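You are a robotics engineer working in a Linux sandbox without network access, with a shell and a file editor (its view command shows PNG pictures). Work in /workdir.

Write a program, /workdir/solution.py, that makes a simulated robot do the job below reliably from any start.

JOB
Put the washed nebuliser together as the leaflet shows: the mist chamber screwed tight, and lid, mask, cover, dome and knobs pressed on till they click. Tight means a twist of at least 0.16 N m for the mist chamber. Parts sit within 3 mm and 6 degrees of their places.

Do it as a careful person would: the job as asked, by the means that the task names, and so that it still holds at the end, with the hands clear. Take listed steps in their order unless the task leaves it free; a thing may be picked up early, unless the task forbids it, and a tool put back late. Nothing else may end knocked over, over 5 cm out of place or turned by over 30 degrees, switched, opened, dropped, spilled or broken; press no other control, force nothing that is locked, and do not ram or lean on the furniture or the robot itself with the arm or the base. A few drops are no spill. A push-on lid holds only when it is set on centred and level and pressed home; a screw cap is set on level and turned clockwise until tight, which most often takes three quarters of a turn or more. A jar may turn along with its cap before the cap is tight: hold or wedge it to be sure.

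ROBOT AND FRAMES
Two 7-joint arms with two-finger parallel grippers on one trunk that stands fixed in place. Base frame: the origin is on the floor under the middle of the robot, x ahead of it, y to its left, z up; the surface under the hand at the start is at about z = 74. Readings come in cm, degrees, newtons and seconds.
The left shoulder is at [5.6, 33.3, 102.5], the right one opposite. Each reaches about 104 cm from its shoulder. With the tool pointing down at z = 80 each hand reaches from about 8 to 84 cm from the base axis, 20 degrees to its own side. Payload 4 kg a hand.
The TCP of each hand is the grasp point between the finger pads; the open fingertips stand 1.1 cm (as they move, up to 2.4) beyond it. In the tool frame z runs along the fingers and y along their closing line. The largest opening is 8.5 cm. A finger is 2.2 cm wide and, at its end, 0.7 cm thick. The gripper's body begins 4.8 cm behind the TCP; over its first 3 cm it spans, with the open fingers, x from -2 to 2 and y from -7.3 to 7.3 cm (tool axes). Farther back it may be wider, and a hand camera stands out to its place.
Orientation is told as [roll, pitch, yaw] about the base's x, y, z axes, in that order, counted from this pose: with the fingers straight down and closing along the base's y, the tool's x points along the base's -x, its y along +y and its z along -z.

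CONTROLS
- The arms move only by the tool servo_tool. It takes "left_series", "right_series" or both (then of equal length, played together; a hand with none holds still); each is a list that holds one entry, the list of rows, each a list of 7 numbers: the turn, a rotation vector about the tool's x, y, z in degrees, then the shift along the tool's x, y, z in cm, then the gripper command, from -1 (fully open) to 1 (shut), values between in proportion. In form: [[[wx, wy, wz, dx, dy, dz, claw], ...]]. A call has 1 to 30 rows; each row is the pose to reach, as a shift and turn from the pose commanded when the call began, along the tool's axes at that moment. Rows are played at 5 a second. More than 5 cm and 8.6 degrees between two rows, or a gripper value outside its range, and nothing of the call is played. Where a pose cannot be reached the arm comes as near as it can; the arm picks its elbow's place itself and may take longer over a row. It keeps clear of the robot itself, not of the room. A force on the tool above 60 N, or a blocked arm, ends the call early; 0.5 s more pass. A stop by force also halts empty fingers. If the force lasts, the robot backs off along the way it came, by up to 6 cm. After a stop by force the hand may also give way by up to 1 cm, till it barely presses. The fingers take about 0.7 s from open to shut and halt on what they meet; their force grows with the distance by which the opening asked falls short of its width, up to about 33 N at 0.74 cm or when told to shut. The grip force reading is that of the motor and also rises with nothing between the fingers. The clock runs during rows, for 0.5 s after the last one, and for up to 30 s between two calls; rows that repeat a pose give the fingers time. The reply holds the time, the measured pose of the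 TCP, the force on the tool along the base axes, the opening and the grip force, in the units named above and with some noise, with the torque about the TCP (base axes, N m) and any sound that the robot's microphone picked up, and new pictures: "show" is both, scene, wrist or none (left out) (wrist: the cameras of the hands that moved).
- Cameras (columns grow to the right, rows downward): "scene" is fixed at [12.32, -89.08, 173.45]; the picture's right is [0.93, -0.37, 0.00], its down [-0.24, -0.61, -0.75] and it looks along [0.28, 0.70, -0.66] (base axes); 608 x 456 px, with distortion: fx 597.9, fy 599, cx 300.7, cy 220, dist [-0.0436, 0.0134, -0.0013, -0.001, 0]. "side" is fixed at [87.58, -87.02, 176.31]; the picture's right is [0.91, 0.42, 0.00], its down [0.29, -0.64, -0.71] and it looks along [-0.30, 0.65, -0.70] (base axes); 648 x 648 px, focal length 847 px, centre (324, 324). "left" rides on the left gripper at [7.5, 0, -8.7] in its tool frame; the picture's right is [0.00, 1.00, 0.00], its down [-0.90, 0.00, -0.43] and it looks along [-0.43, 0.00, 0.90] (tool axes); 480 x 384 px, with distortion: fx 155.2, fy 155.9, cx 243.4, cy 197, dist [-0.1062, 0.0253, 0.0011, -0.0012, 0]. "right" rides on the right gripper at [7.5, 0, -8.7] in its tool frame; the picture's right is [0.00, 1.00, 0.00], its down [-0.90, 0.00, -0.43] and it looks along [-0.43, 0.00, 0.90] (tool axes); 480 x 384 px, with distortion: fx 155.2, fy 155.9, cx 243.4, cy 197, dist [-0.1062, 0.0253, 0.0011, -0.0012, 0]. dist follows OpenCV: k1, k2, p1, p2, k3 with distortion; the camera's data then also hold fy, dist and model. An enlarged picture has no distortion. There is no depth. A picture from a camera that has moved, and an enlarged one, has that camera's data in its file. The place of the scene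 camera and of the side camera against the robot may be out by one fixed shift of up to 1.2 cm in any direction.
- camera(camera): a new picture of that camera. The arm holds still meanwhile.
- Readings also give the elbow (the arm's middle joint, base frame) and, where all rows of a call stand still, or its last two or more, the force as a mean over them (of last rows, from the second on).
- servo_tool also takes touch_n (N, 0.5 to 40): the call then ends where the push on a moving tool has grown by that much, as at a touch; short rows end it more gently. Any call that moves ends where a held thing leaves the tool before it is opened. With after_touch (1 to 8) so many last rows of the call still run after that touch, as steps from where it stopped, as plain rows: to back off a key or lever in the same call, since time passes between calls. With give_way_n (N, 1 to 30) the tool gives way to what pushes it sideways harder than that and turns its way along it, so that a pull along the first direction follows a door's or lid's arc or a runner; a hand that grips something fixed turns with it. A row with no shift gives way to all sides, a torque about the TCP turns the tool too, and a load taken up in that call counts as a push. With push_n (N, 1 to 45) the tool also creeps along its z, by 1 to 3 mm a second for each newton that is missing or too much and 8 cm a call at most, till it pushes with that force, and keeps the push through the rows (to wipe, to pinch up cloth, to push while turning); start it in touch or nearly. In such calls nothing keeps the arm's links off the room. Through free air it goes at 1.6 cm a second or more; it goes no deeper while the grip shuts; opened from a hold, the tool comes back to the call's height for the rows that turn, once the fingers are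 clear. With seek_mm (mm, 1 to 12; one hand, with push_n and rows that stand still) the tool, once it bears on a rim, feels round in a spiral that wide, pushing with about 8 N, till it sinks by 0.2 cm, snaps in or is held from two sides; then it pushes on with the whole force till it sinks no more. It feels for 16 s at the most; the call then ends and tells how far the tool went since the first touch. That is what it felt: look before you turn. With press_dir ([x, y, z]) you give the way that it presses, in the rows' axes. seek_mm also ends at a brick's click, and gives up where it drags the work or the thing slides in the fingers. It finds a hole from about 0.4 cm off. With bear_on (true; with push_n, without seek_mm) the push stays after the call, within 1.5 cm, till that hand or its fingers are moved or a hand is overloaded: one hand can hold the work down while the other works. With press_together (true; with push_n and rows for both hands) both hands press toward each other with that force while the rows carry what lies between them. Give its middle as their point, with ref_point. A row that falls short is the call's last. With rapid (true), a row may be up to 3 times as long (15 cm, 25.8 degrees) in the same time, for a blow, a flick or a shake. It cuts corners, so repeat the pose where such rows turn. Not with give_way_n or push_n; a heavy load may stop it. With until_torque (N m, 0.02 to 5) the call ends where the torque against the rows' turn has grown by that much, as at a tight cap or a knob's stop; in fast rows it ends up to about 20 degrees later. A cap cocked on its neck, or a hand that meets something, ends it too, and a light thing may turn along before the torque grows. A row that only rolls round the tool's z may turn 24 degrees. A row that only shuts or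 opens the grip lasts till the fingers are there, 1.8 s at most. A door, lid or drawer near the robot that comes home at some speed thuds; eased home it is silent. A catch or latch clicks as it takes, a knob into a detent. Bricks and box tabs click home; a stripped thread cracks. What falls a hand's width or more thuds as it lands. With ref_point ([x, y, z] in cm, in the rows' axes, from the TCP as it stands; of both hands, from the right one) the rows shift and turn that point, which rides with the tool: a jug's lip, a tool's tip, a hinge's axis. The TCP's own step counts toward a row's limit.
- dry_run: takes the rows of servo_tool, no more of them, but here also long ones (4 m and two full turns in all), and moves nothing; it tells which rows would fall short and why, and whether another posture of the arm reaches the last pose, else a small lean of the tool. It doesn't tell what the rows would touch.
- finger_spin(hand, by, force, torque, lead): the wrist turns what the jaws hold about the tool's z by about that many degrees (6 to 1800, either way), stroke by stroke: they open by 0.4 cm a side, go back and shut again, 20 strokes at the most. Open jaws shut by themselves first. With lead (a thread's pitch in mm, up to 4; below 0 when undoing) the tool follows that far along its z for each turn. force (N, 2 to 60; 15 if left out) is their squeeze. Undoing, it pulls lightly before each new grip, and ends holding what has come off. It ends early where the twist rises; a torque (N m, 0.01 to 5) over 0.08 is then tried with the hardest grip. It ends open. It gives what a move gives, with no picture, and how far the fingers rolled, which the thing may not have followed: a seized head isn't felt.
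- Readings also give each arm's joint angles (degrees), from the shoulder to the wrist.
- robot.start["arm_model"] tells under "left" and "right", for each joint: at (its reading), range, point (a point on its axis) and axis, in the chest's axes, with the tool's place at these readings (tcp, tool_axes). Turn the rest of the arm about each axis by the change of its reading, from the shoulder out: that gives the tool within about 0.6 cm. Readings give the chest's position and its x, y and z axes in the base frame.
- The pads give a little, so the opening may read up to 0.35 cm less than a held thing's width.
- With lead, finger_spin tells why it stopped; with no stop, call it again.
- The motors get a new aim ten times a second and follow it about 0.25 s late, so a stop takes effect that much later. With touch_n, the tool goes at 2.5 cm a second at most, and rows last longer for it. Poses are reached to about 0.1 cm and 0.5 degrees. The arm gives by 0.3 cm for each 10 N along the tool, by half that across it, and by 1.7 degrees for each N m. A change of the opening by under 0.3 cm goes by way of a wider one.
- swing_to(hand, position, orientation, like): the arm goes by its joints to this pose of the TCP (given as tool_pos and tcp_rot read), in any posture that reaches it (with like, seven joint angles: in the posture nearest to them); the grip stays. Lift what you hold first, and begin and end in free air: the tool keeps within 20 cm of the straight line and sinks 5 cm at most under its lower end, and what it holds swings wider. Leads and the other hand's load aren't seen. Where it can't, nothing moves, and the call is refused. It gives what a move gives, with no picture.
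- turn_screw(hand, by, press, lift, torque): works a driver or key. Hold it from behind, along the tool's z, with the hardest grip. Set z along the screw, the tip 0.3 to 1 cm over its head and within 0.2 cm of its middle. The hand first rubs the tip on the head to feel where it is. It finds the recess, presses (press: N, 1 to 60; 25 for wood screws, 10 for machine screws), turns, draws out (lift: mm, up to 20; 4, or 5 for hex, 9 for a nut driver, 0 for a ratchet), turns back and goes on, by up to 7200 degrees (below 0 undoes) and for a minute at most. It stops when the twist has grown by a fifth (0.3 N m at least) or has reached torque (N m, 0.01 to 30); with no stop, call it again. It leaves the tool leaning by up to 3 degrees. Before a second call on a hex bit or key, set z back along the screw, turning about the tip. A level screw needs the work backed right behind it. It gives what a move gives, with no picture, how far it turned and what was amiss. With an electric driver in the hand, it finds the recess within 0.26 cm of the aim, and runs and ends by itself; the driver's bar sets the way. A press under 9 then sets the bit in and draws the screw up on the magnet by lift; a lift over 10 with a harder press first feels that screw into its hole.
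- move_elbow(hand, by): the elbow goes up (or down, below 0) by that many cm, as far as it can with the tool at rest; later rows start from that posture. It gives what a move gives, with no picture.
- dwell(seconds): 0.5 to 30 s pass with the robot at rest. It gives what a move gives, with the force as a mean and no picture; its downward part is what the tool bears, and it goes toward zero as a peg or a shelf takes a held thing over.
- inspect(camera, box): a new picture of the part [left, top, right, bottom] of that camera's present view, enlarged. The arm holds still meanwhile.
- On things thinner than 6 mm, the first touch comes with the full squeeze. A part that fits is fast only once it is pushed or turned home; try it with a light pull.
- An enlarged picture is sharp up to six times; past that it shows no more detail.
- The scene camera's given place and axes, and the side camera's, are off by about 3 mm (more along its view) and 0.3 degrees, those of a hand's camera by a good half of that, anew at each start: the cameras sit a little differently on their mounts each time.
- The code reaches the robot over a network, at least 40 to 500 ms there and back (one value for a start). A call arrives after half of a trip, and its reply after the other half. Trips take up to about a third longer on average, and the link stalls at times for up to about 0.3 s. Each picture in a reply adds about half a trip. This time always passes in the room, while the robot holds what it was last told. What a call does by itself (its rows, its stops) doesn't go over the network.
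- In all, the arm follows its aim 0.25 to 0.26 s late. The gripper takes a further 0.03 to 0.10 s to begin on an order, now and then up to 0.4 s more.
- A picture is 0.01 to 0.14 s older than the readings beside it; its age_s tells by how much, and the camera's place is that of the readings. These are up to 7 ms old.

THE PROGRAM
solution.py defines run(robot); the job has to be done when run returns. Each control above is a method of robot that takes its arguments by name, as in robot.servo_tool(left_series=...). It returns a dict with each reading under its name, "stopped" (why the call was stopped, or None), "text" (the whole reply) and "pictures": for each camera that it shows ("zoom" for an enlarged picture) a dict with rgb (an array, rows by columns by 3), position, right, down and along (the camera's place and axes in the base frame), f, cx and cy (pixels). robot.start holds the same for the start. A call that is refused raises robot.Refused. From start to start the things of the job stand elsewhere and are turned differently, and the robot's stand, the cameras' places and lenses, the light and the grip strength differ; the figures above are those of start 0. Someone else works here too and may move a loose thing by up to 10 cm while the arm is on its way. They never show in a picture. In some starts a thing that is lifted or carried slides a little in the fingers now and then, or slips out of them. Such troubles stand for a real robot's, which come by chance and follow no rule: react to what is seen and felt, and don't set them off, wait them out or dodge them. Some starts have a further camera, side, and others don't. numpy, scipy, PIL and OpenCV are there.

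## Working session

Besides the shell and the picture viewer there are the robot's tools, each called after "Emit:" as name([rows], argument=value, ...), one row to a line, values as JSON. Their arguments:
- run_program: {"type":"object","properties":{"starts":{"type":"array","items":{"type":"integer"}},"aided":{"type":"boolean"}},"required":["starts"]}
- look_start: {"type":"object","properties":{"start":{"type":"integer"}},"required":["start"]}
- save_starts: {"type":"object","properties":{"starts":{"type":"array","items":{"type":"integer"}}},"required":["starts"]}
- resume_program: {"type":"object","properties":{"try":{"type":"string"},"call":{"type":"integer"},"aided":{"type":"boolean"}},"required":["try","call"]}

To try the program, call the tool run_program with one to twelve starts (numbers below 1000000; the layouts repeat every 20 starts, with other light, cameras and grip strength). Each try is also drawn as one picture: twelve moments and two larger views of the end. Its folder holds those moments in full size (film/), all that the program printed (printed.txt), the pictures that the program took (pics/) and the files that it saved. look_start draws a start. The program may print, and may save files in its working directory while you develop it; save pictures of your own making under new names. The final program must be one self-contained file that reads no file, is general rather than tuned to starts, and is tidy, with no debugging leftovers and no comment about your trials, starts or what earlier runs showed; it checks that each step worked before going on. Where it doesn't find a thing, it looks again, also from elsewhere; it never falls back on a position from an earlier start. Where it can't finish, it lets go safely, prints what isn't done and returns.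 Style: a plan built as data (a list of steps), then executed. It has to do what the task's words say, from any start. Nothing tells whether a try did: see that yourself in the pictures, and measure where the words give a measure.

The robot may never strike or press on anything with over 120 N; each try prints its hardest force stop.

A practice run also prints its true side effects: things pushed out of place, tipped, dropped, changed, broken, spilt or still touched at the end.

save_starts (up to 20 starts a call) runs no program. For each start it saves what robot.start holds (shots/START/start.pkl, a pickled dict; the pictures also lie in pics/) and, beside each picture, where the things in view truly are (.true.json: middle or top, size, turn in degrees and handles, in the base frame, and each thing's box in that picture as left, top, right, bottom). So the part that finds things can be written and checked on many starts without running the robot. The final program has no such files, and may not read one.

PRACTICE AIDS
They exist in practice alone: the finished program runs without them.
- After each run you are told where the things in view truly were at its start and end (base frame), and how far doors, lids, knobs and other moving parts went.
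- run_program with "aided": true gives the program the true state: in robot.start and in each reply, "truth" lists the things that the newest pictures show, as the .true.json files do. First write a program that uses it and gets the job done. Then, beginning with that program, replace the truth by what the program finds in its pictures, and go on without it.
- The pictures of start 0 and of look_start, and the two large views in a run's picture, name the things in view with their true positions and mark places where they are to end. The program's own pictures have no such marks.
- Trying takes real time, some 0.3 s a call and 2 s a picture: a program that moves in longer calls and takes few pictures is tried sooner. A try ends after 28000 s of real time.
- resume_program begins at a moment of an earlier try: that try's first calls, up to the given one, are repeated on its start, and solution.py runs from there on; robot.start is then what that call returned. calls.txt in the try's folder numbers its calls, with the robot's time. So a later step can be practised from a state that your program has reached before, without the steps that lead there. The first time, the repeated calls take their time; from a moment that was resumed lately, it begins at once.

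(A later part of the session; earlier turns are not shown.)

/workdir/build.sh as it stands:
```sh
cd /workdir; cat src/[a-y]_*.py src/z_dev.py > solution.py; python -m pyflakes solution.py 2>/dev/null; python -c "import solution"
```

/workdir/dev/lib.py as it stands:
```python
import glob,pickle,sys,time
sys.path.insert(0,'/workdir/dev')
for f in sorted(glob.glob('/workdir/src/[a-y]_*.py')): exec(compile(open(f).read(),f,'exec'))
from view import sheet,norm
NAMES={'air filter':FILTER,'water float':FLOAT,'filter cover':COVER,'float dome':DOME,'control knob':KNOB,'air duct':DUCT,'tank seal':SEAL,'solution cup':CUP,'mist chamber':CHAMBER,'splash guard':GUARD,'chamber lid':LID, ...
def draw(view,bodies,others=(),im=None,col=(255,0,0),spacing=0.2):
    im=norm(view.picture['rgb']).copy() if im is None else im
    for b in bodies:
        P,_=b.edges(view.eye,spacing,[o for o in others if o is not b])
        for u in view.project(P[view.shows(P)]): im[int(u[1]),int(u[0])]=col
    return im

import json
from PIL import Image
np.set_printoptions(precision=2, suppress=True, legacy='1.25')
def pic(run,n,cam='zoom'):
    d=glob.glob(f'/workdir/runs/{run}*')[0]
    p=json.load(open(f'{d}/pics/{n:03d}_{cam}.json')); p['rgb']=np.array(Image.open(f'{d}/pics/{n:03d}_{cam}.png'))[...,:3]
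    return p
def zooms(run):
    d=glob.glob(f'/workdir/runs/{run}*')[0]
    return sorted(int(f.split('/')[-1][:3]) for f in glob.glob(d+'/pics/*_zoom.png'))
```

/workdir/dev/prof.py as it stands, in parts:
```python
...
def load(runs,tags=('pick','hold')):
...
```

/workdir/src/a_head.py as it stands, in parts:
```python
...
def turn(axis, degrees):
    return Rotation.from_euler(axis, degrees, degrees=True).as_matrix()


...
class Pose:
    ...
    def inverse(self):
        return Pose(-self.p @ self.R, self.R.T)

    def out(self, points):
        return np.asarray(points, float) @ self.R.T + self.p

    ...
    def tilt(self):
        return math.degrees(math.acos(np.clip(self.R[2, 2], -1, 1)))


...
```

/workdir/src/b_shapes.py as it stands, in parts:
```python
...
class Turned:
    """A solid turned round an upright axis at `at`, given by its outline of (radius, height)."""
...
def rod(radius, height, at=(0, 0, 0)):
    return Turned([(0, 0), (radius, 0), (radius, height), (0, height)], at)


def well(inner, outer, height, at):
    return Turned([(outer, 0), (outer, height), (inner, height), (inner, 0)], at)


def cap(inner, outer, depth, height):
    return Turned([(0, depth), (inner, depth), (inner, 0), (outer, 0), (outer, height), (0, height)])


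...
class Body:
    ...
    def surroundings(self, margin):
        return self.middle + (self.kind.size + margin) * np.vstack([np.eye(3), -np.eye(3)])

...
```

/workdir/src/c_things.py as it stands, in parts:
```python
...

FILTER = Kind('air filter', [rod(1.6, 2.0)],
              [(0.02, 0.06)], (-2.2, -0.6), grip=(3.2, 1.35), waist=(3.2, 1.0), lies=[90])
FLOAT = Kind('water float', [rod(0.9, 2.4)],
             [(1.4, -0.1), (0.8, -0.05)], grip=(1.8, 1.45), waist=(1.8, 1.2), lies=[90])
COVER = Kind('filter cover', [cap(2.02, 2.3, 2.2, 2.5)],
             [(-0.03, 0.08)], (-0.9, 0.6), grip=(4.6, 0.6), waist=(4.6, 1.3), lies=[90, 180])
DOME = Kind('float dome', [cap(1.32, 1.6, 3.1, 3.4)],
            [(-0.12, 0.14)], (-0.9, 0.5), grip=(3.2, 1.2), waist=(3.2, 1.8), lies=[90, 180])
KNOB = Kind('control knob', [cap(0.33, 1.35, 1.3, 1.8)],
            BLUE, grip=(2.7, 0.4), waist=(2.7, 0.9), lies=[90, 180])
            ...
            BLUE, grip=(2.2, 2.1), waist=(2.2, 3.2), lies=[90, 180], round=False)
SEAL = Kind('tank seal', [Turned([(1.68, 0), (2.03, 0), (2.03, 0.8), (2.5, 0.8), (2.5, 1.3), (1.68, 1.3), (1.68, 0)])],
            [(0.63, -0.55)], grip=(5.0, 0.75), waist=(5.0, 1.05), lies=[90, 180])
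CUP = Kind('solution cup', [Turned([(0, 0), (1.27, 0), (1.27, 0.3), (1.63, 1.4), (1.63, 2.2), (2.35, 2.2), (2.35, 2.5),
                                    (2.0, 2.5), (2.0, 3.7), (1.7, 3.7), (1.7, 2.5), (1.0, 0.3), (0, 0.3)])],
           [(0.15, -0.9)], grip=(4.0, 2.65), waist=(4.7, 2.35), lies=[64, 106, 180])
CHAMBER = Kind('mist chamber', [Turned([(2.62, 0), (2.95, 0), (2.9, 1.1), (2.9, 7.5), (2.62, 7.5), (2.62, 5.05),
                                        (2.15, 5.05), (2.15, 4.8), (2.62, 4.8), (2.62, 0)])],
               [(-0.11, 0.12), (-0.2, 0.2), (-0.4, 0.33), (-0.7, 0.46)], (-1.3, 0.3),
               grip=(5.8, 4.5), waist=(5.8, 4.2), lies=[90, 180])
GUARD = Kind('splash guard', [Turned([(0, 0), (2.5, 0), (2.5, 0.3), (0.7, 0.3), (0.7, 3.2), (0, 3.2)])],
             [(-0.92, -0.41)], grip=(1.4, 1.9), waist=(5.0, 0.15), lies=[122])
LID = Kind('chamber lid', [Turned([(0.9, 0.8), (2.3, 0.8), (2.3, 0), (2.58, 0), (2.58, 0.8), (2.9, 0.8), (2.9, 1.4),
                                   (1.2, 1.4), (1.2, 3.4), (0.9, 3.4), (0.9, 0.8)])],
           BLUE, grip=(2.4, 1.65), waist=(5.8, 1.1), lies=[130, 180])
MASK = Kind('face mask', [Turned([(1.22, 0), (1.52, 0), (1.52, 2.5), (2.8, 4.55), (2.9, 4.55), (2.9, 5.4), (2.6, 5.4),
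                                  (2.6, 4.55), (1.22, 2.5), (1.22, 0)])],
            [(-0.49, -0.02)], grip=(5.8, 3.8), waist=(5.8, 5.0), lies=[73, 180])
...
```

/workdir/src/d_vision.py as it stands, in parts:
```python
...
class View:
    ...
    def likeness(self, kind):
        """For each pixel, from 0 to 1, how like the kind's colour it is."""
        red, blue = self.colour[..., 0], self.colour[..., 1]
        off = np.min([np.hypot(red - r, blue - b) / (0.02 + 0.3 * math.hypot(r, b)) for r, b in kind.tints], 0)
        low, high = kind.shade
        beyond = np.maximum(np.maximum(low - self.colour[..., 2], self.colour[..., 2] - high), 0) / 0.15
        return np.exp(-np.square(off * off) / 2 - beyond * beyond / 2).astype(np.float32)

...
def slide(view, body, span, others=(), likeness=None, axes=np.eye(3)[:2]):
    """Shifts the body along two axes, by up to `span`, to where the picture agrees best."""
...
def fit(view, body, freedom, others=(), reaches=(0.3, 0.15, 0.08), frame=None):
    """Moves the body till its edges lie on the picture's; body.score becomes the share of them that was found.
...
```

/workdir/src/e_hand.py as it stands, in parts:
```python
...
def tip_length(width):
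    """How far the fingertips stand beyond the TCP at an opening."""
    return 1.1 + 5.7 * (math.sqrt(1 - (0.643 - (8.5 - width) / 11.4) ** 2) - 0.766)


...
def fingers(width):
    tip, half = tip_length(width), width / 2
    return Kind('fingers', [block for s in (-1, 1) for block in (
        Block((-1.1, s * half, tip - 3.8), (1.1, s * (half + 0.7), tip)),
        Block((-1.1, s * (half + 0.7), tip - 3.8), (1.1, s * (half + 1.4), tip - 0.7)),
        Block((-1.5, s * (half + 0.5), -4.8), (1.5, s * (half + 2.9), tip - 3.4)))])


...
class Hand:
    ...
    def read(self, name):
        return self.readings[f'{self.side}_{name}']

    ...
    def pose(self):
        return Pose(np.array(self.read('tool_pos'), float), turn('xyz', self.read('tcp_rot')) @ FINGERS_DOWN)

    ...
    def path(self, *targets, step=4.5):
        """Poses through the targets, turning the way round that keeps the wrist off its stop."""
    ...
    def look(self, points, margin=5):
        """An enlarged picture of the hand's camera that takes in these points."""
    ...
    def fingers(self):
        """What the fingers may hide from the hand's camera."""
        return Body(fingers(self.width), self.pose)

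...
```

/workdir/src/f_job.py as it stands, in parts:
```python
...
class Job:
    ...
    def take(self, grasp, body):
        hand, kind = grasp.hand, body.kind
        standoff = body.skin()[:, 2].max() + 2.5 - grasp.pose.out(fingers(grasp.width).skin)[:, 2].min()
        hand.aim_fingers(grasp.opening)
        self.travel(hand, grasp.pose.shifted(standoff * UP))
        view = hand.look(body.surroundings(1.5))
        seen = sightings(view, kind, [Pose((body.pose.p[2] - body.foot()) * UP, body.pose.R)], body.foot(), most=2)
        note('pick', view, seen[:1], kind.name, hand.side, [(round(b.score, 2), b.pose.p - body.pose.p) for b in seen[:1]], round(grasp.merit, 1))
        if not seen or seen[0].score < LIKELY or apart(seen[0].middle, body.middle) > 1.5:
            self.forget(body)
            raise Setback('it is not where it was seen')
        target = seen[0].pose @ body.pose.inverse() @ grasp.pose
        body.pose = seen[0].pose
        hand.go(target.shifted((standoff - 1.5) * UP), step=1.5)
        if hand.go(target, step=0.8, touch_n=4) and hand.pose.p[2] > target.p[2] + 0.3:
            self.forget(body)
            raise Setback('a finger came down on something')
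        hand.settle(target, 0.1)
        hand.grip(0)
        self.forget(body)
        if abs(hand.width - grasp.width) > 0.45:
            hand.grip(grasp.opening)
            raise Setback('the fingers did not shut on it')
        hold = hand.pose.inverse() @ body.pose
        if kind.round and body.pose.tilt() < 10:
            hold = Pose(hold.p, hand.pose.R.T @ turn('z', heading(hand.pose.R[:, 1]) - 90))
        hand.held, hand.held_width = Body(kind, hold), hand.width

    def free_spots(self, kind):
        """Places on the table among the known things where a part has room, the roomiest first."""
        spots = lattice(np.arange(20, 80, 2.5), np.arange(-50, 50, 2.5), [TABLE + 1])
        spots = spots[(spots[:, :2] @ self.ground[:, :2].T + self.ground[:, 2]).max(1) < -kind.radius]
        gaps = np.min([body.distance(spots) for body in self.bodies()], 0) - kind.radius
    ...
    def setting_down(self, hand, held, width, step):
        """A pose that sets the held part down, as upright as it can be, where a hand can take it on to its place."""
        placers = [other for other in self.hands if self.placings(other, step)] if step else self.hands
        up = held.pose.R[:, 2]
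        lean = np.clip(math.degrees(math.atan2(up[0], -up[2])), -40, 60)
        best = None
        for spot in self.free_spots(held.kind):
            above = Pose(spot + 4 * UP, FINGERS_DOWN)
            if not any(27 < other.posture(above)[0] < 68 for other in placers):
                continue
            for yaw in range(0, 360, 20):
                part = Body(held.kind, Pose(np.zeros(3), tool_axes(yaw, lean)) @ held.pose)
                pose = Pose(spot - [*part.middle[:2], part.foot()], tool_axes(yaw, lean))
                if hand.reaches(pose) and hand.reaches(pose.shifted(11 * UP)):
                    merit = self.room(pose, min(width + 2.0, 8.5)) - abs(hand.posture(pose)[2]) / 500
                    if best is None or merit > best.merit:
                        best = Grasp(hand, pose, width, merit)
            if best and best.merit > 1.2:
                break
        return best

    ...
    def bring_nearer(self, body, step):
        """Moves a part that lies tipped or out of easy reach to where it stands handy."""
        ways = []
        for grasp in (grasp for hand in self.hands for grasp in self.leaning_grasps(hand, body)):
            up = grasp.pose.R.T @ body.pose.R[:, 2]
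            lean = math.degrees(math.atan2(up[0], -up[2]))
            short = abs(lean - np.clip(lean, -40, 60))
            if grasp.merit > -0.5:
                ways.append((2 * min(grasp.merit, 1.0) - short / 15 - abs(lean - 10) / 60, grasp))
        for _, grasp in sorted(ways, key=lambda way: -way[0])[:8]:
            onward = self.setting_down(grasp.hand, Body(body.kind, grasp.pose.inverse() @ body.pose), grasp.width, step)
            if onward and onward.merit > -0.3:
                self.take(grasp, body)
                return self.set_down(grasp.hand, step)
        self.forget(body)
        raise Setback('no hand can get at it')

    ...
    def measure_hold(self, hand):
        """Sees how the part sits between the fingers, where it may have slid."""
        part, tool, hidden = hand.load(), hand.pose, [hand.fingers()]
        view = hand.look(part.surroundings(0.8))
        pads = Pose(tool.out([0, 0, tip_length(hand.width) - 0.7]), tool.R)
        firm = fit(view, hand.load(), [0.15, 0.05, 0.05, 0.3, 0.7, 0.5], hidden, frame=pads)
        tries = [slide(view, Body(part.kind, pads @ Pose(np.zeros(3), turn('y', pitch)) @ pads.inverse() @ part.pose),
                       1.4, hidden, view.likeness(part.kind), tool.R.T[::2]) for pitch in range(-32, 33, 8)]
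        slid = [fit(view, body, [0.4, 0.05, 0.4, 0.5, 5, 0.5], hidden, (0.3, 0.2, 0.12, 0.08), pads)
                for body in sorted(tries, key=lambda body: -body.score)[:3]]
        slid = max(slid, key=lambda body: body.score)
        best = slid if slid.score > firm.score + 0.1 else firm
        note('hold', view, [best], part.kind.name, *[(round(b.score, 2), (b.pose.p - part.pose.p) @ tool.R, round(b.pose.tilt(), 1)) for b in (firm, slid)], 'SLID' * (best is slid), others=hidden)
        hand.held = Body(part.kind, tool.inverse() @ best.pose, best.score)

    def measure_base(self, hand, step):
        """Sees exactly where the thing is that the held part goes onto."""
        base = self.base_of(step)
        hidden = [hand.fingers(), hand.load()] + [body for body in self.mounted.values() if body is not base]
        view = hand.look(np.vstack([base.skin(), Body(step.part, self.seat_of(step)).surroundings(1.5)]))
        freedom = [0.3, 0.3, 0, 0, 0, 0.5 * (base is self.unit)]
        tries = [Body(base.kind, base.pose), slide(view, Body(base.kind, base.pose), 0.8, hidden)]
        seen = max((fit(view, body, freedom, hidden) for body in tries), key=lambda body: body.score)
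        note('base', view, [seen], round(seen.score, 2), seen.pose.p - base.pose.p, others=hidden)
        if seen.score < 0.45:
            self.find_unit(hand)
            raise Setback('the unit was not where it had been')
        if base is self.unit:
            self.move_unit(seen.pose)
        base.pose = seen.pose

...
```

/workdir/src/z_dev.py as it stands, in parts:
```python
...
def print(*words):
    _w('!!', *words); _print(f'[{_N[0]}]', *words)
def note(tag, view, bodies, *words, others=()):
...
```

```bash
cd /workdir && python - <<'E'
s=open('src/b_shapes.py').read()
s=s.replace('''def well(inner''','''def plug(radius, height, bevel):
    return Turned([(0, 0), (radius - bevel, 0), (radius, bevel), (radius, height - bevel), (radius - bevel, height), (0, height)])


def well(inner''')
open('src/b_shapes.py','w').write(s)
s=open('src/c_things.py').read()
s=s.replace("[rod(1.6, 2.0)]","[plug(1.6, 2.0, 0.11)]").replace("[rod(0.9, 2.4)],\n","[plug(0.9, 2.36, 0.15)],\n")
s=s.replace("cap(2.02, 2.3, 2.2, 2.5)","cap(2.02, 2.3, 2.2, 2.43)").replace("cap(1.32, 1.6, 3.1, 3.4)","cap(1.32, 1.6, 3.1, 3.3)").replace("cap(0.33, 1.35, 1.3, 1.8)","cap(0.33, 1.33, 1.3, 1.73)")
s=s.replace("[Turned([(1.68, 0), (2.03, 0), (2.03, 0.8), (2.5, 0.8), (2.5, 1.3), (1.68, 1.3), (1.68, 0)])]","[Turned([(1.75, 0), (2.03, 0), (2.03, 0.8), (2.5, 0.8), (2.5, 1.27), (1.87, 1.27), (1.75, 1.15),\n                                  (1.75, 0)])]")
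s=s.replace("(1.63, 1.4), (1.63, 2.2), (2.35, 2.2), (2.35, 2.5),","(1.6, 1.4), (1.6, 2.16), (2.33, 2.16), (2.33, 2.5),").replace("(2.0, 3.7), (1.7, 3.7)","(2.0, 3.67), (1.7, 3.67)")
s=s.replace("(2.9, 1.1), (2.9, 7.5), (2.62, 7.5), (2.62, 5.05),\n                                        (2.15, 5.05), (2.15, 4.8), (2.62, 4.8), (2.62, 0)]","(2.91, 1.1), (2.91, 7.45), (2.74, 7.45), (2.62, 7.35),\n                                        (2.62, 4.98), (2.13, 4.98), (2.13, 4.9), (2.62, 4.9), (2.62, 0)]")
s=s.replace("(0.7, 0.3), (0.7, 3.2), (0, 3.2)","(0.69, 0.3), (0.69, 3.08), (0, 3.08)")
s=s.replace("(2.58, 0.8), (2.9, 0.8), (2.9, 1.4),\n                                   (1.2, 1.4), (1.2, 3.4), (0.9, 3.4), (0.9, 0.8)","(2.58, 0.8), (2.87, 0.8), (2.87, 1.31),\n                                   (1.19, 1.31), (1.19, 3.39), (1.09, 3.48), (0.9, 3.48), (0.9, 0.8)")
s=s.replace("[(1.22, 0), (1.52, 0), (1.52, 2.5), (2.8, 4.55), (2.9, 4.55), (2.9, 5.4), (2.6, 5.4),\n                                  (2.6, 4.55), (1.22, 2.5), (1.22, 0)]","[(1.22, 0), (1.51, 0), (1.51, 2.4), (2.9, 4.48), (2.9, 5.23), (2.7, 5.36), (2.42, 5.36),\n                                  (2.42, 4.45), (1.22, 2.4), (1.22, 0)]")
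open('src/c_things.py','w').write(s)
E
cat > dev/holdtest.py <<'E'
import sys; sys.path.insert(0,'/workdir/dev')
from prof import *
D=load(sys.argv[1].split(','),('hold','check'))
for name,data in D.items():
    for tag,v,b,oth in data:
        if tag!='hold': continue
        tool=oth[0].pose; w=oth[0].kind.pieces[3].at[1]*2-.7
        pads=Pose(tool.out([0,0,tip_length(w)-.7]),tool.R); out=[]
        for fr in ([.15,.15,0,0,0,1],[0,.15,.5,0,3,1],[.03,.15,.5,0,3,1]):
            s=fit(v,Body(b.kind,b.pose),fr,oth,frame=pads); out.append(f"{s.score:.2f} {(s.pose.p-b.pose.p)@tool.R} {s.pose.tilt():.1f}".ljust(32))
        print(name.ljust(13),*out)
E
python dev/holdtest.py 013_start0,013_start1,013_start9
```

```text
air filter    0.94 [-0.   -0.19 -0.  ] 0.0     0.94 [-0.02 -0.19  0.01] 0.6     0.95 [-0.02 -0.19 -0.  ] 0.6    
air filter    0.94 [-0.03  0.08 -0.  ] 0.0     0.95 [-0.01  0.08 -0.05] 0.3     0.95 [-0.01  0.08 -0.05] 0.3    
air filter    0.85 [0.   0.11 0.  ] 0.0        0.90 [-0.04  0.11 -0.01] 1.2     0.92 [-0.    0.11 -0.06] 0.9    
water float   0.91 [-0.08 -0.06  0.  ] 0.0     0.92 [ 0.02 -0.07 -0.12] 0.5     0.92 [ 0.01 -0.07 -0.11] 0.5    
water float   0.94 [-0.08 -0.11  0.  ] 0.0     0.91 [ 0.03 -0.11 -0.11] 0.7     0.90 [ 0.03 -0.11 -0.11] 0.7    
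water float   0.93 [-0.18 -0.05 -0.  ] 0.0     0.88 [-0.01 -0.05 -0.27] 0.2     0.88 [-0.01 -0.05 -0.26] 0.2    
filter cover  0.87 [-0.1  -0.13  0.  ] 0.0     0.65 [ 0.03 -0.09 -0.11] 1.4     0.63 [ 0.   -0.1  -0.08] 1.2    
filter cover  0.81 [-0.03  0.03 -0.  ] 0.0     0.83 [ 0.01  0.04 -0.04] 0.3     0.82 [-0.02  0.04 -0.01] 0.1    
filter cover  0.88 [-0.02 -0.05 -0.  ] 0.0     0.89 [-0.01 -0.05 -0.02] 0.6     0.87 [-0.03 -0.05 -0.  ] 0.7    
float dome    0.96 [-0.09 -0.13  0.  ] 0.0     0.92 [ 0.01 -0.15 -0.1 ] 0.2     0.95 [-0.03 -0.14 -0.07] 0.0    
float dome    0.96 [-0.04 -0.   -0.  ] 0.0     0.96 [-0.    0.   -0.06] 0.1     0.96 [-0.01  0.   -0.05] 0.1    
float dome    0.98 [-0.06  0.02 -0.  ] 0.0     0.98 [-0.02  0.02 -0.08] 0.8     0.98 [-0.04  0.02 -0.06] 0.8    
control knob  0.85 [-0.07  0.08 -0.  ] 0.0     0.81 [-0.01  0.09 -0.09] 0.4     0.84 [-0.02  0.09 -0.08] 0.5    
control knob  0.73 [-0.03  0.14  0.  ] 0.0     0.71 [-0.03  0.11 -0.04] 1.7     0.77 [-0.04  0.13 -0.03] 1.4    
control knob  0.90 [-0.08 -0.06  0.  ] 0.0     0.89 [ 0.01 -0.06 -0.11] 0.3     0.90 [-0.   -0.06 -0.1 ] 0.2    
control knob  0.88 [-0.08  0.03  0.  ] 0.0     0.79 [ 0.01  0.03 -0.09] 0.5     0.82 [-0.    0.03 -0.09] 0.4    
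control knob  0.91 [-0.09  0.04  0.  ] 0.0     0.87 [-0.01  0.05 -0.12] 0.4     0.88 [-0.02  0.05 -0.12] 0.5    
control knob  0.90 [-0.04  0.06 -0.  ] 0.0     0.89 [-0.03  0.07 -0.05] 1.4     0.88 [-0.03  0.06 -0.04] 1.4    
air duct      0.75 [ 0.06 -0.1   0.  ] 0.0     0.76 [ 0.01 -0.1   0.02] 0.2     0.79 [-0.05 -0.09  0.09] 1.6    
air duct      0.81 [ 0.04 -0.04  0.  ] 0.0     0.80 [-0.02 -0.04  0.06] 0.5     0.86 [-0.03 -0.04  0.07] 1.1    
air duct      0.83 [-0.01  0.11  0.  ] 0.0     0.90 [-0.07  0.11  0.03] 1.5     0.91 [-0.06  0.11 -0.  ] 1.5    
tank seal     0.91 [ 0.02  0.14 -0.  ] 0.0     0.86 [-0.03  0.13  0.05] 1.3     0.92 [ 0.03  0.14 -0.02] 0.8    
tank seal     0.94 [ 0.25 -0.12  0.  ] 0.0     0.69 [-0.04 -0.05  0.35] 1.6     0.74 [ 0.01 -0.06  0.3 ] 1.6    
tank seal     0.97 [-0.14 -0.19 -0.  ] 0.0     0.88 [ 0.06 -0.19 -0.24] 2.5     0.93 [-0.   -0.19 -0.16] 1.7    
solution cup  0.93 [-0.05 -0.09  0.  ] 0.0     0.92 [-0.   -0.09 -0.07] 0.1     0.93 [-0.03 -0.09 -0.05] 0.2    
solution cup  0.87 [-0.04 -0.17  0.  ] 0.0     0.85 [ 0.05 -0.16 -0.07] 0.9     0.86 [ 0.01 -0.17 -0.03] 0.6    
mist chamber  0.80 [-0.03 -0.02  0.  ] 0.0     0.80 [ 0.01 -0.01 -0.03] 0.1     0.80 [-0.02 -0.01 -0.02] 0.0    
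mist chamber  0.83 [ 0.01  0.08 -0.  ] 0.0     0.83 [-0.03  0.08  0.  ] 0.3     0.82 [-0.01  0.08 -0.01] 0.2    
splash guard  0.94 [-0.02 -0.06 -0.  ] 0.0     0.95 [-0.04 -0.06 -0.  ] 1.0     0.95 [-0.04 -0.06 -0.  ] 1.0    
splash guard  0.90 [-0.03 -0.13  0.  ] 0.0     0.97 [-0.06 -0.13  0.01] 1.3     0.97 [-0.06 -0.13  0.01] 1.3    
chamber lid   0.96 [ 0.04 -0.02  0.  ] 0.0     0.95 [ 0.02 -0.02  0.06] 0.6     0.96 [ 0.05 -0.02 -0.  ] 0.2    
chamber lid   0.95 [ 0.02 -0.15 -0.  ] 0.0     0.96 [ 0.02 -0.16  0.03] 0.4     0.95 [ 0.02 -0.16  0.02] 0.3    
face mask     0.74 [ 0.08 -0.09  0.  ] 0.0     0.72 [-0.09 -0.08  0.11] 1.2     0.73 [-0.   -0.09  0.05] 0.6    
face mask     0.73 [-0.04 -0.07  0.  ] 0.0     0.66 [ 0.02 -0.06 -0.05] 0.2     0.75 [-0.03 -0.08  0.02] 0.2    
```

```bash
cd /workdir && python - <<'E'
s=open('src/f_job.py').read()
s=s.replace("lean = np.clip(math.degrees(math.atan2(up[0], -up[2])), -40, 60)","lean = np.clip(math.degrees(math.atan2(-up[0], -up[2])), -40, 60)")
s=s.replace("lean = math.degrees(math.atan2(up[0], -up[2]))","lean = math.degrees(math.atan2(-up[0], -up[2]))")
s=s.replace('''        hand.held, hand.held_width = Body(kind, hold), hand.width
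''','''        hand.held, hand.held_width = Body(kind, hold), hand.width
        view = hand.look(body.surroundings(0.8))
        seen = fit(view, hand.load(), [0.2, 0.2, 0, 0, 0, 2 * (not kind.round)], [hand.fingers()])
        note('grip', view, [seen], round(seen.score, 2), (seen.pose.p - hand.load().pose.p) @ hand.pose.R, others=[hand.fingers()])
        hand.held = Body(kind, hand.pose.inverse() @ seen.pose, seen.score)
''')
a=s.index("        firm = fit(view, hand.load()"); b=s.index("    def measure_base")
s=s[:a]+'''        firm = fit(view, hand.load(), [0.03, 0.05, 0.3, 0, 2, 0.5], hidden, frame=pads)
        tries = [slide(view, Body(part.kind, pads @ Pose(np.zeros(3), turn('y', pitch)) @ pads.inverse() @ part.pose),
                       1.4, hidden, view.likeness(part.kind), tool.R.T[::2]) for pitch in range(-32, 33, 8)]
        slid = [fit(view, body, [0.4, 0.05, 0.4, 0, 5, 0.5], hidden, (0.3, 0.2, 0.12, 0.08), pads)
                for body in sorted(tries, key=lambda body: -body.score)[:3]]
        slid = max(slid, key=lambda body: body.score)
        best = slid if slid.score > firm.score + 0.2 else firm
        note('hold', view, [best], part.kind.name, *[(round(b.score, 2), (b.pose.p - part.pose.p) @ tool.R, round(b.pose.tilt(), 1)) for b in (firm, slid)], 'SLID' * (best is slid), others=hidden)
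        hand.held = Body(part.kind, tool.inverse() @ best.pose, best.score)

'''+s[b:]
open('src/f_job.py','w').write(s)
E
sh build.sh
```

```text
(no output)
```

Emit:
run_program(starts=[0,14,2,4,5,6,7,8], aided=true)

```text
start 0: the program ran to its end; ended at 792 s after 366 calls; force stops 0; side effects: none; picture: runs/014_start0/film.png
truly, at the start (base frame, cm): nebuliser unit middle [54.4, 5.3, 78.6], turned 82.0 degrees; tank seal middle [52.3, 26.8, 74.7], turned 136.0 degrees; solution cup middle [79.1, 38.1, 75.8], turned 20.0 degrees; splash guard middle [69.3, 30.3, 75.6], turned -176.0 degrees; air duct middle [61.9, -32.8, 76.0], turned 30.0 degrees; air filter middle [72.3, -24.0, 75.0], turned 134.0 degrees; water float middle [49.8, -30.7, 75.2], turned -112.0 degrees; mist chamber middle [72.6, 14.6, 77.7], turned 176.0 degrees; chamber lid middle [39.9, 2.7, 75.7], turned -113.0 degrees; round face mask middle [43.9, 34.3, 76.7], turned 178.0 degrees; filter cover middle [76.5, -9.9, 75.2], turned 8.0 degrees; float dome middle [49.8, -14.2, 75.7], turned -172.0 degrees; control knob middle [40.2, 18.1, 74.9], turned 173.0 degrees; control knob middle [73.1, -1.6, 74.9], turned 45.0 degrees; thumb nut middle [46.5, 49.0, 74.8], turned 90.0 degrees; thumb nut middle [46.5, 55.0, 74.8], turned 90.0 degrees
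truly, at the end (base frame, cm): nebuliser unit middle [54.1, 5.3, 78.6], turned 80.0 degrees; tank seal middle [52.3, -0.7, 83.1], turned 88.0 degrees; solution cup middle [52.2, -0.7, 83.4], turned 149.0 degrees; splash guard middle [52.2, -0.8, 88.7], turned 153.0 degrees; air duct middle [49.4, 7.0, 83.0], turned 80.0 degrees; air filter middle [52.1, 14.2, 82.0], turned 146.0 degrees; water float middle [54.7, 6.4, 82.2], turned -69.0 degrees; mist chamber middle [52.2, -0.7, 85.6], turned 139.0 degrees; chamber lid middle [52.2, -0.7, 90.3], turned 24.0 degrees; round face mask middle [52.2, -0.7, 92.5], turned 142.0 degrees; filter cover middle [52.0, 14.2, 82.3], turned -148.0 degrees; float dome middle [54.7, 6.4, 82.7], turned -174.0 degrees; control knob middle [59.2, 8.0, 81.9], turned -144.0 degrees; control knob middle [59.5, 13.2, 81.9], turned -131.0 degrees; thumb nut middle [46.5, 49.0, 74.8], turned 90.0 degrees; thumb nut middle [46.5, 55.0, 74.8], turned 90.0 degrees
truly, parts that move: monitor switch turns from -10 (shut) to 10 (open) degrees: -10 at the start, -10 to -10 on the way, -10 at the end

start 14: the program ran to its end; ended at 497 s after 223 calls; force stops 0; side effects: none; picture: runs/014_start14/film.png
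truly, at the start (base frame, cm): nebuliser unit middle [59.7, -15.0, 78.6], turned 86.0 degrees; tank seal middle [45.7, 7.7, 74.7], turned -172.0 degrees; solution cup middle [45.4, 28.0, 75.8], turned 141.0 degrees; splash guard middle [68.5, 4.5, 75.6], turned -145.0 degrees; air duct middle [42.2, -13.3, 76.0], turned -6.0 degrees; air filter middle [46.9, -4.9, 75.0], turned -101.0 degrees; water float middle [38.8, -30.0, 75.2], turned -106.0 degrees; mist chamber middle [54.8, 14.6, 77.7], turned -72.0 degrees; chamber lid middle [66.3, 14.8, 75.7], turned 105.0 degrees; round face mask middle [54.6, 30.0, 76.7], turned 99.0 degrees; filter cover middle [49.7, -43.4, 75.2], turned -45.0 degrees; float dome middle [45.5, -30.6, 75.7], turned 114.0 degrees; control knob middle [38.7, -5.3, 74.9], turned 50.0 degrees; control knob middle [76.2, -4.1, 74.9], turned -63.0 degrees; thumb nut middle [46.5, 39.0, 74.8], turned 90.0 degrees; clamp bar middle [62.0, 38.5, 74.6], turned -90.0 degrees
truly, at the end (base frame, cm): nebuliser unit middle [59.7, -15.0, 78.6], turned 86.0 degrees; tank seal middle [45.7, 7.7, 74.7], turned -172.0 degrees; solution cup middle [45.4, 28.0, 75.8], turned 141.0 degrees; splash guard middle [68.5, 4.5, 75.6], turned -145.0 degrees; air duct middle [42.2, -13.2, 76.0], turned -5.0 degrees; air filter middle [56.7, -6.4, 82.0], turned -86.0 degrees; water float middle [60.1, -13.8, 82.2], turned -101.0 degrees; mist chamber middle [54.8, 14.6, 77.7], turned -72.0 degrees; chamber lid middle [66.3, 14.8, 75.7], turned 105.0 degrees; round face mask middle [54.6, 30.0, 76.7], turned 99.0 degrees; filter cover middle [56.8, -6.3, 82.3], turned -30.0 degrees; float dome middle [60.2, -13.8, 82.7], turned 129.0 degrees; control knob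 middle [64.6, -11.7, 81.9], turned 4.0 degrees; control knob middle [44.2, -15.9, 74.9], turned -139.0 degrees; thumb nut middle [46.5, 51.0, 74.8], turned 90.0 degrees; thumb nut middle [46.5, 45.0, 74.8], turned 90.0 degrees
[6] water float: it is not where it was seen
[31] control knob: it left the fingers
[33] control knob: it is not where it was seen
[35] control knob: it is not where it was seen
[37] control knob: it is not where it was seen
[39] control knob: it is not where it was seen
[41] control knob: it is not where it was seen
[43] control knob: it is not where it was seen
[45] control knob: it is not where it was seen
[47] control knob: it is not where it was seen
[49] control knob: it is not where it was seen
[49] NOT DONE control knob

start 2: the program ran to its end; ended at 536 s after 279 calls; force stops 0; side effects: none; picture: runs/014_start2/film.png
truly, at the start (base frame, cm): nebuliser unit middle [55.1, 0.4, 78.6], turned -80.0 degrees; tank seal middle [42.3, 19.6, 74.7], turned 32.0 degrees; solution cup middle [35.2, 9.1, 75.8], turned 21.0 degrees; splash guard middle [50.5, 31.1, 75.6], turned 21.0 degrees; air duct middle [69.1, 12.4, 76.0], turned 84.0 degrees; air filter middle [37.1, -24.0, 75.0], turned 25.0 degrees; water float middle [47.4, -25.4, 75.2], turned 108.0 degrees; mist chamber middle [52.3, 42.0, 77.7], turned -152.0 degrees; chamber lid middle [52.8, 18.8, 75.7], turned 141.0 degrees; round face mask middle [40.8, 30.8, 76.7], turned 97.0 degrees; filter cover middle [72.9, -23.4, 75.2], turned 167.0 degrees; float dome middle [47.5, -20.8, 75.7], turned -85.0 degrees; control knob middle [53.0, -22.1, 74.9], turned 141.0 degrees; control knob middle [41.4, 2.6, 74.9], turned 83.0 degrees; battery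 pack middle [70.0, -47.0, 80.8], turned -90.0 degrees; black plug middle [54.6, -51.0, 74.7], turned -90.0 degrees
truly, at the end (base frame, cm): nebuliser unit middle [55.1, 0.4, 78.6], turned -81.0 degrees; tank seal middle [54.8, 6.6, 83.1], turned 2.0 degrees; solution cup middle [54.9, 6.6, 83.4], turned 36.0 degrees; splash guard middle [54.8, 6.6, 88.7], turned -9.0 degrees; air duct middle [60.1, 0.4, 83.0], turned 99.0 degrees; air filter middle [60.0, -7.3, 82.0], turned 40.0 degrees; water float middle [54.8, -0.8, 82.2], turned 63.0 degrees; mist chamber middle [54.8, 6.6, 85.6], turned 17.0 degrees; chamber lid middle [54.8, 6.6, 90.3], turned 49.0 degrees; round face mask middle [54.8, 6.6, 92.5], turned 68.0 degrees; filter cover middle [60.0, -7.3, 82.3], turned 136.0 degrees; float dome middle [54.9, -0.9, 82.7], turned -71.0 degrees; control knob middle [51.1, -3.9, 81.9], turned 157.0 degrees; control knob middle [52.6, -8.9, 81.9], turned -143.0 degrees; thumb nut middle [41.5, 49.0, 74.8], turned 90.0 degrees; thumb nut middle [41.5, 55.0, 74.8], turned 90.0 degrees
truly, parts that move: monitor switch turns from -10 (shut) to 10 (open) degrees: -10 at the start, -10 to -10 on the way, -10 at the end

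start 4: the program ran to its end; ended at 575 s after 303 calls; force stops 0; side effects: none; picture: runs/014_start4/film.png
truly, at the start (base frame, cm): nebuliser unit middle [54.0, -2.0, 78.6], turned -90.0 degrees; tank seal middle [48.4, 31.3, 74.7], turned 180.0 degrees; solution cup middle [40.8, -2.8, 75.8], turned 39.0 degrees; splash guard middle [66.3, 27.4, 75.6], turned 46.0 degrees; air duct middle [37.6, -12.5, 76.0], turned 133.0 degrees; air filter middle [50.5, -19.8, 75.0], turned -161.0 degrees; water float middle [48.5, -24.8, 75.2], turned -149.0 degrees; mist chamber middle [67.7, 17.7, 77.7], turned -127.0 degrees; chamber lid middle [67.7, -12.3, 75.7], turned -60.0 degrees; round face mask middle [45.0, 15.5, 76.7], turned 74.0 degrees; filter cover middle [58.0, -32.6, 75.2], turned -28.0 degrees; float dome middle [58.1, -21.2, 75.7], turned -55.0 degrees; control knob middle [35.2, -25.5, 74.9], turned -11.0 degrees; control knob middle [34.2, -2.4, 74.9], turned -119.0 degrees; clamp bar middle [57.0, 43.5, 74.6], turned -90.0 degrees; thumb nut middle [41.5, 44.0, 74.8], turned 90.0 degrees
truly, at the end (base frame, cm): nebuliser unit middle [54.0, -2.0, 78.6], turned -90.0 degrees; tank seal middle [54.8, 4.2, 83.1], turned -149.0 degrees; solution cup middle [54.8, 4.2, 83.4], turned -126.0 degrees; splash guard middle [54.8, 4.1, 88.7], turned 60.0 degrees; air duct middle [58.9, -2.9, 83.0], turned -90.0 degrees; air filter middle [57.6, -10.5, 82.0], turned 154.0 degrees; water float middle [53.5, -3.2, 82.2], turned -134.0 degrees; mist chamber middle [54.8, 4.2, 85.6], turned 71.0 degrees; chamber lid middle [54.8, 4.2, 90.3], turned -59.0 degrees; round face mask middle [54.8, 4.2, 92.5], turned 59.0 degrees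; filter cover middle [57.5, -10.4, 82.3], turned -28.0 degrees; float dome middle [53.6, -3.2, 82.7], turned 20.0 degrees; control knob middle [49.3, -5.6, 81.9], turned 4.0 degrees; control knob middle [49.9, -10.8, 81.9], turned -104.0 degrees; thumb nut middle [41.5, 50.0, 74.8], turned 90.0 degrees; thumb nut middle [41.5, 44.0, 74.8], turned 90.0 degrees

start 5: the program ran to its end; ended at 640 s after 326 calls; force stops 0; side effects: none; picture: runs/014_start5/film.png
truly, at the start (base frame, cm): nebuliser unit middle [57.6, -6.0, 78.6], turned 88.0 degrees; tank seal middle [65.1, 13.8, 74.7], turned 55.0 degrees; solution cup middle [38.7, 25.5, 75.8], turned 156.0 degrees; splash guard middle [40.1, 17.6, 75.6], turned 13.0 degrees; air duct middle [56.9, -36.5, 76.0], turned 94.0 degrees; air filter middle [55.8, -26.5, 75.0], turned 4.0 degrees; water float middle [43.4, -14.5, 75.2], turned -27.0 degrees; mist chamber middle [59.2, 27.9, 77.7], turned -54.0 degrees; chamber lid middle [48.0, 16.4, 75.7], turned 90.0 degrees; round face mask middle [38.3, 6.8, 76.7], turned -37.0 degrees; filter cover middle [47.8, -26.3, 75.2], turned -113.0 degrees; float dome middle [65.0, -43.7, 75.7], turned -143.0 degrees; control knob middle [42.4, -3.3, 74.9], turned -167.0 degrees; control knob middle [39.9, -20.0, 74.9], turned 39.0 degrees; thumb nut middle [36.5, 39.0, 74.8], turned 90.0 degrees; clamp bar middle [52.0, 38.5, 74.6], turned -90.0 degrees
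truly, at the end (base frame, cm): nebuliser unit middle [57.7, -6.0, 78.6], turned 89.0 degrees; tank seal middle [56.8, -12.1, 83.1], turned 70.0 degrees; solution cup middle [56.8, -12.1, 83.4], turned 126.0 degrees; splash guard middle [56.8, -12.1, 88.7], turned -32.0 degrees; air duct middle [52.7, -4.9, 83.0], turned -91.0 degrees; air filter middle [54.3, 2.5, 82.0], turned 64.0 degrees; water float middle [58.1, -4.9, 82.2], turned 33.0 degrees; mist chamber middle [56.7, -12.2, 85.6], turned -151.0 degrees; chamber lid middle [56.7, -12.1, 90.4], turned 53.0 degrees; round face mask middle [56.7, -12.1, 92.7], turned -67.0 degrees; filter cover middle [54.3, 2.5, 82.3], turned -98.0 degrees; float dome middle [58.1, -4.8, 82.7], turned -172.0 degrees; control knob middle [61.9, 2.7, 81.9], turned 73.0 degrees; control knob middle [62.4, -2.5, 81.9], turned 54.0 degrees; thumb nut middle [36.5, 45.0, 74.8], turned 90.0 degrees; thumb nut middle [36.5, 51.0, 74.8], turned 90.0 degrees

start 6: the program ran to its end; ended at 626 s after 298 calls; force stops 0; side effects: none; picture: runs/014_start6/film.png
truly, at the start (base frame, cm): nebuliser unit middle [43.2, -7.3, 78.6], turned -99.0 degrees; tank seal middle [27.7, -10.0, 74.7], turned 147.0 degrees; solution cup middle [57.1, 30.2, 75.8], turned -4.0 degrees; splash guard middle [36.8, -24.5, 75.6], turned 170.0 degrees; air duct middle [63.7, -30.8, 76.0], turned 101.0 degrees; air filter middle [48.7, -33.5, 75.0], turned -177.0 degrees; water float middle [58.8, -37.8, 75.2], turned 21.0 degrees; mist chamber middle [36.3, 12.4, 77.7], turned -51.0 degrees; chamber lid middle [36.7, 27.5, 75.7], turned 7.0 degrees; round face mask middle [49.6, 16.9, 76.7], turned -21.0 degrees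; filter cover middle [61.5, -2.8, 75.2], turned 135.0 degrees; float dome middle [56.0, -20.5, 75.7], turned 133.0 degrees; control knob middle [25.0, -19.9, 74.9], turned -151.0 degrees; control knob middle [22.7, -34.3, 74.9], turned -99.0 degrees; battery pack middle [60.0, -57.0, 80.8], turned -90.0 degrees; black plug middle [44.6, -61.0, 74.7], turned -90.0 degrees
truly, at the end (base frame, cm): nebuliser unit middle [43.1, -7.3, 78.6], turned -99.0 degrees; tank seal middle [44.9, -1.3, 83.1], turned 73.0 degrees; solution cup middle [44.9, -1.4, 83.4], turned -3.0 degrees; splash guard middle [44.9, -1.3, 88.7], turned 140.0 degrees; air duct middle [47.9, -9.0, 83.0], turned -99.0 degrees; air filter middle [45.4, -16.1, 82.0], turned -145.0 degrees; water float middle [42.6, -8.4, 82.2], turned 51.0 degrees; mist chamber middle [44.9, -1.3, 85.6], turned 117.0 degrees; chamber lid middle [44.9, -1.3, 90.3], turned -22.0 degrees; round face mask middle [44.9, -1.3, 92.5], turned -55.0 degrees; filter cover middle [45.4, -16.2, 82.3], turned 105.0 degrees; float dome middle [42.6, -8.4, 82.7], turned 148.0 degrees; control knob middle [38.0, -10.1, 81.9], turned -107.0 degrees; control knob middle [37.8, -15.4, 81.9], turned -114.0 degrees; thumb nut middle [31.5, 45.0, 74.8], turned 90.0 degrees; thumb nut middle [31.5, 51.0, 74.8], turned 90.0 degrees

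start 7: the program ran to its end; ended at 536 s after 297 calls; force stops 0; side effects: none; picture: runs/014_start7/film.png
truly, at the start (base frame, cm): nebuliser unit middle [54.2, -10.1, 78.6], turned -115.0 degrees; tank seal middle [31.8, 22.9, 74.7], turned -89.0 degrees; solution cup middle [41.7, 14.7, 75.8], turned 166.0 degrees; splash guard middle [36.5, -11.0, 75.6], turned 11.0 degrees; air duct middle [35.5, -34.9, 76.0], turned -112.0 degrees; air filter middle [47.5, -60.5, 75.0], turned 130.0 degrees; water float middle [38.4, -16.9, 75.2], turned 178.0 degrees; mist chamber middle [60.4, 15.2, 77.7], turned -124.0 degrees; chamber lid middle [35.7, 3.0, 75.7], turned 58.0 degrees; round face mask middle [50.8, 13.2, 76.7], turned 118.0 degrees; filter cover middle [56.8, -48.9, 75.2], turned 86.0 degrees; float dome middle [43.4, -44.5, 75.7], turned 141.0 degrees; control knob middle [29.5, -13.2, 74.9], turned 165.0 degrees; control knob middle [55.9, -40.4, 74.9], turned -161.0 degrees; clamp bar middle [52.0, 28.5, 74.6], turned -90.0 degrees; thumb nut middle [36.5, 29.0, 74.8], turned 90.0 degrees
truly, at the end (base frame, cm): nebuliser unit middle [54.2, -10.1, 78.6], turned -115.0 degrees; tank seal middle [57.5, -4.8, 83.1], turned -87.0 degrees; solution cup middle [57.6, -4.9, 83.4], turned 165.0 degrees; splash guard middle [57.5, -4.8, 88.7], turned 11.0 degrees; air duct middle [58.4, -13.0, 83.0], turned -114.0 degrees; air filter middle [54.0, -19.2, 82.0], turned 130.0 degrees; water float middle [53.4, -11.0, 82.2], turned -122.0 degrees; mist chamber middle [57.5, -4.8, 85.6], turned 73.0 degrees; chamber lid middle [57.5, -4.8, 90.3], turned 74.0 degrees; round face mask middle [57.5, -4.8, 92.5], turned 117.0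 degrees; filter cover middle [54.0, -19.2, 82.3], turned 57.0 degrees; float dome middle [53.3, -11.0, 82.7], turned -172.0 degrees; control knob middle [48.5, -11.5, 81.9], turned 151.0 degrees; control knob middle [46.9, -16.4, 81.9], turned 170.0 degrees; thumb nut middle [36.5, 47.0, 74.8], turned 90.0 degrees; thumb nut middle [36.5, 41.0, 74.8], turned 90.0 degrees
[31] air duct: it is not where it was seen

start 8: the program ran to its end; ended at 606 s after 320 calls; force stops 0; side effects: none; picture: runs/014_start8/film.png
truly, at the start (base frame, cm): nebuliser unit middle [47.7, -4.3, 78.6], turned -92.0 degrees; tank seal middle [50.1, 19.6, 74.7], turned -94.0 degrees; solution cup middle [60.5, 34.2, 75.8], turned 24.0 degrees; splash guard middle [32.4, 3.2, 75.6], turned -40.0 degrees; air duct middle [43.7, -33.4, 76.0], turned -174.0 degrees; air filter middle [34.6, -9.7, 75.0], turned -139.0 degrees; water float middle [56.6, -18.8, 75.2], turned -4.0 degrees; mist chamber middle [37.0, 32.8, 77.7], turned -116.0 degrees; chamber lid middle [59.7, 18.6, 75.7], turned 12.0 degrees; round face mask middle [46.1, 30.1, 76.7], turned -166.0 degrees; filter cover middle [53.7, -26.3, 75.2], turned -40.0 degrees; float dome middle [60.2, -11.4, 75.7], turned -86.0 degrees; control knob middle [39.7, -28.0, 74.9], turned 4.0 degrees; control knob middle [39.0, -21.9, 74.9], turned -140.0 degrees; nebuliser leaflet middle [75.6, -12.8, 87.3], turned -91.0 degrees; clamp bar middle [47.0, 43.5, 74.6], turned -90.0 degrees
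truly, at the end (base frame, cm): nebuliser unit middle [47.7, -4.4, 78.6], turned -92.0 degrees; tank seal middle [48.7, 1.7, 83.1], turned -124.0 degrees; solution cup middle [48.8, 1.7, 83.4], turned 54.0 degrees; splash guard middle [48.8, 1.8, 88.7], turned -26.0 degrees; air duct middle [52.6, -5.6, 83.0], turned -93.0 degrees; air filter middle [50.9, -13.0, 82.0], turned -147.0 degrees; water float middle [47.2, -5.5, 82.2], turned 102.0 degrees; mist chamber middle [48.7, 1.7, 85.6], turned 37.0 degrees; chamber lid middle [48.8, 1.8, 90.3], turned 43.0 degrees; round face mask middle [48.8, 1.8, 92.5], turned 163.0 degrees; filter cover middle [50.9, -13.0, 82.3], turned -41.0 degrees; float dome middle [47.2, -5.6, 82.7], turned -71.0 degrees; control knob middle [42.9, -7.8, 81.9], turned 79.0 degrees; control knob middle [43.3, -13.0, 81.9], turned -137.0 degrees; thumb nut middle [31.5, 50.0, 74.8], turned 90.0 degrees; thumb nut middle [31.5, 44.0, 74.8], turned 90.0 degrees
[1] air filter: it is not where it was seen
```

```bash
cd /workdir; cat > dev/sum.py <<'E'
import sys,glob,re
for d in sorted(glob.glob(f'/workdir/runs/{sys.argv[1]}*')):
    print('==',d.split('/')[-1]); row=''
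    for l in open(d+'/log.txt'):
        l=l.rstrip()
        z=lambda: re.findall(r'\[([^\]]*)\]',l)[-1].split()[-1]
        if re.match(r'#\[\d+\] pick',l):
            row+=' | '+l.split()[3][:5]
        elif re.match(r'#\[\d+\] grip',l) and float(l.split()[2])<0.6: row+=' g'+l.split()[2]
        elif re.match(r'#\[\d+\] hold',l):
            a=re.findall(r'\(([\d.]+), array\(\[(.*?)\]\), ([\d.]+)\)',l); s,o,t=a['SLID' in l]; o=[float(v) for v in o.split(',')]
            if float(s)<.6 or abs(o[2])>.12 or float(t)>2 or 'SLID' in l: row+=f" H{l.split()[0][1:]}{s},{o[0]},{o[2]},{t}"+'S'*('SLID' in l)
        elif re.match(r'#\[\d+\] base',l) and float(l.split()[2])<0.6: row+=' b'+l.split()[2]
        elif re.match(r'#\[\d+\] check',l) and (float(l.split()[2])<0.7 or abs(float(z()))>.12): row+=' c'+l.split()[2]+','+z()
        elif l.startswith('#    touch'): row+=' t'+z()
        elif l.startswith('#    press'): row+=' P'+l.split()[2]+':'+z()
        elif l.startswith('#    seek'): row+=' SEEK'+z()
        elif l.startswith('#    spin'): row+=' spin'+l.split()[2]+':'+z()
        elif l.startswith('!!'): row+=' <'+l[3:50].split(':')[-1].strip()[:22]+'>'
    print(row)
E
python dev/sum.py 014
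```

```text
== 014_start0
 | filte t1.2 t1.18 SEEK0.03 | float t1.1 t-0.02 | cover | cover t0.01 | dome t0.07 | knob H[25]0.8,-0.02,-0.15,0.4 t1.11 t0.13 | knob | knob t1.18 t1.15 SEEK0.12 | duct t1.13 t-0.02 | seal t0.5 t0.27 SEEK-0.06 | cup | cup t0.04 | chamb | chamb t1.16 t0.49 spin511.0:0.18 | guard H[61]0.86,0.01,0.13,0.3 t0.09 c0.95,0.2 | lid H[66]0.96,-0.17,-0.08,0.3S t0.57 t0.27 SEEK0.13 | mask t-0.15 c0.86,-0.22
== 014_start14
 | filte t1.14 t0.1 c0.73,0.2 | float <it is not where it was> | float t0.05 | cover t0.01 | dome t1.22 t0.02 | knob H[25]0.89,0.06,-0.02,3.2 t0.02 | knob | knob <it left the fingers> | knob <it is not where it was> | knob <it is not where it was> | knob <it is not where it was> | knob <it is not where it was> | knob <it is not where it was> | knob <it is not where it was> | knob <it is not where it was> | knob <it is not where it was> | knob <it is not where it was> <NOT DONE control knob>
== 014_start2
 | filte t0.08 c0.68,0.17 | float t-0.02 | cover H[13]0.82,0.04,0.01,3.4 t0.1 P12:-0.04 | dome t1.27 t1.23 SEEK0.02 | knob t0.05 | knob t0.9 t0.89 SEEK-0.11 | duct t0.04 | seal t0.64 t0.64 SEEK0.06 | cup t0.03 | chamb t1.78 t0.49 spin512.0:0.1 | guard t0.21 c0.99,0.17 | lid t0.52 t0.21 P12:0.1 | mask t1.85 t-0.13 c0.92,-0.23
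== 014_start4
 | filte t1.19 t1.17 SEEK0.11 | float t-0. | cover t0.03 | dome t1.19 t-0. | knob t0.01 | knob t0.12 P12:-0.01 | duct t1.12 t1.1 SEEK-0.02 c0.89,-0.19 | seal t0.66 t0.6 SEEK0.06 | cup t-0.07 | chamb t1.82 t0.42 spin512.0:0.09 | guard t2.17 t0.14 c0.99,0.15 | lid t0.22 P12:0.11 | mask t-0.16 c0.84,-0.25
== 014_start5
 | filte t0.02 | float t0.02 | cover t-0.01 | dome t0.01 | knob t0.02 | knob t0.26 t0.08 | duct t0.46 t-0.01 | seal t0.57 t0.44 SEEK-0.03 | cup t-0.08 | chamb | chamb t1.12 t0.4 spin531.0:0.12 | guard t0.16 c0.95,0.13 | lid t0.69 t0.16 c0.61,0.01 | mask t2.07 t1.33 SEEK-0.06 c0.85,-0.14
== 014_start6
 | filte t0.12 c0.64,0.14 | float t0.09 | cover t0.72 t-0.07 | dome t1.28 t1.26 SEEK-0.05 | knob t0.99 t-0.02 | knob t0.99 t0.01 | duct H[33]0.71,-0.05,0.16,1.0 t0.13 c0.93,-0.22 | seal t0.58 t0.57 SEEK0.01 | cup t-0.03 | chamb t0.41 spin521.0:0.05 | guard t0.1 c0.97,0.19 | lid t0.66 t0.26 SEEK0.31 P12:0.11 | mask t-0.13 c0.8,-0.27
== 014_start7
 | filte t0.04 | float t0.01 | cover t-0.04 | dome t0.03 | knob t0.99 t-0. | knob t1.06 t0.03 | duct <it is not where it was> | duct t1.23 t0.06 | seal t0.07 | cup t0.05 | chamb g0.48 t0.46 spin501.0:0.06 | guard t0.1 c0.95,0.19 | lid t0.21 P12:0.07 | mask t-0.13 c0.79,-0.23
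== 014_start8
 | filte <it is not where it was> | filte t1.24 t1.23 SEEK0.11 c0.53,0.06 | float H[10]0.84,0.02,0.13,0.6 t1.03 t1.02 SEEK-0.11 | cover t1.25 t-0.01 | dome t1.29 t1.26 SEEK0.02 | knob t1.05 t0.04 | knob t0.03 | duct H[35]0.74,0.11,0.27,2.8 t1.12 t0.29 SEEK0.14 c0.87,-0.21 | seal t0.1 | cup t0.71 t-0. | chamb t0.44 spin521.0:0.09 | guard t0.14 c0.96,0.18 | lid t0.6 t0.17 P12:0.05 | mask t-0.11 c0.86,-0.2
```

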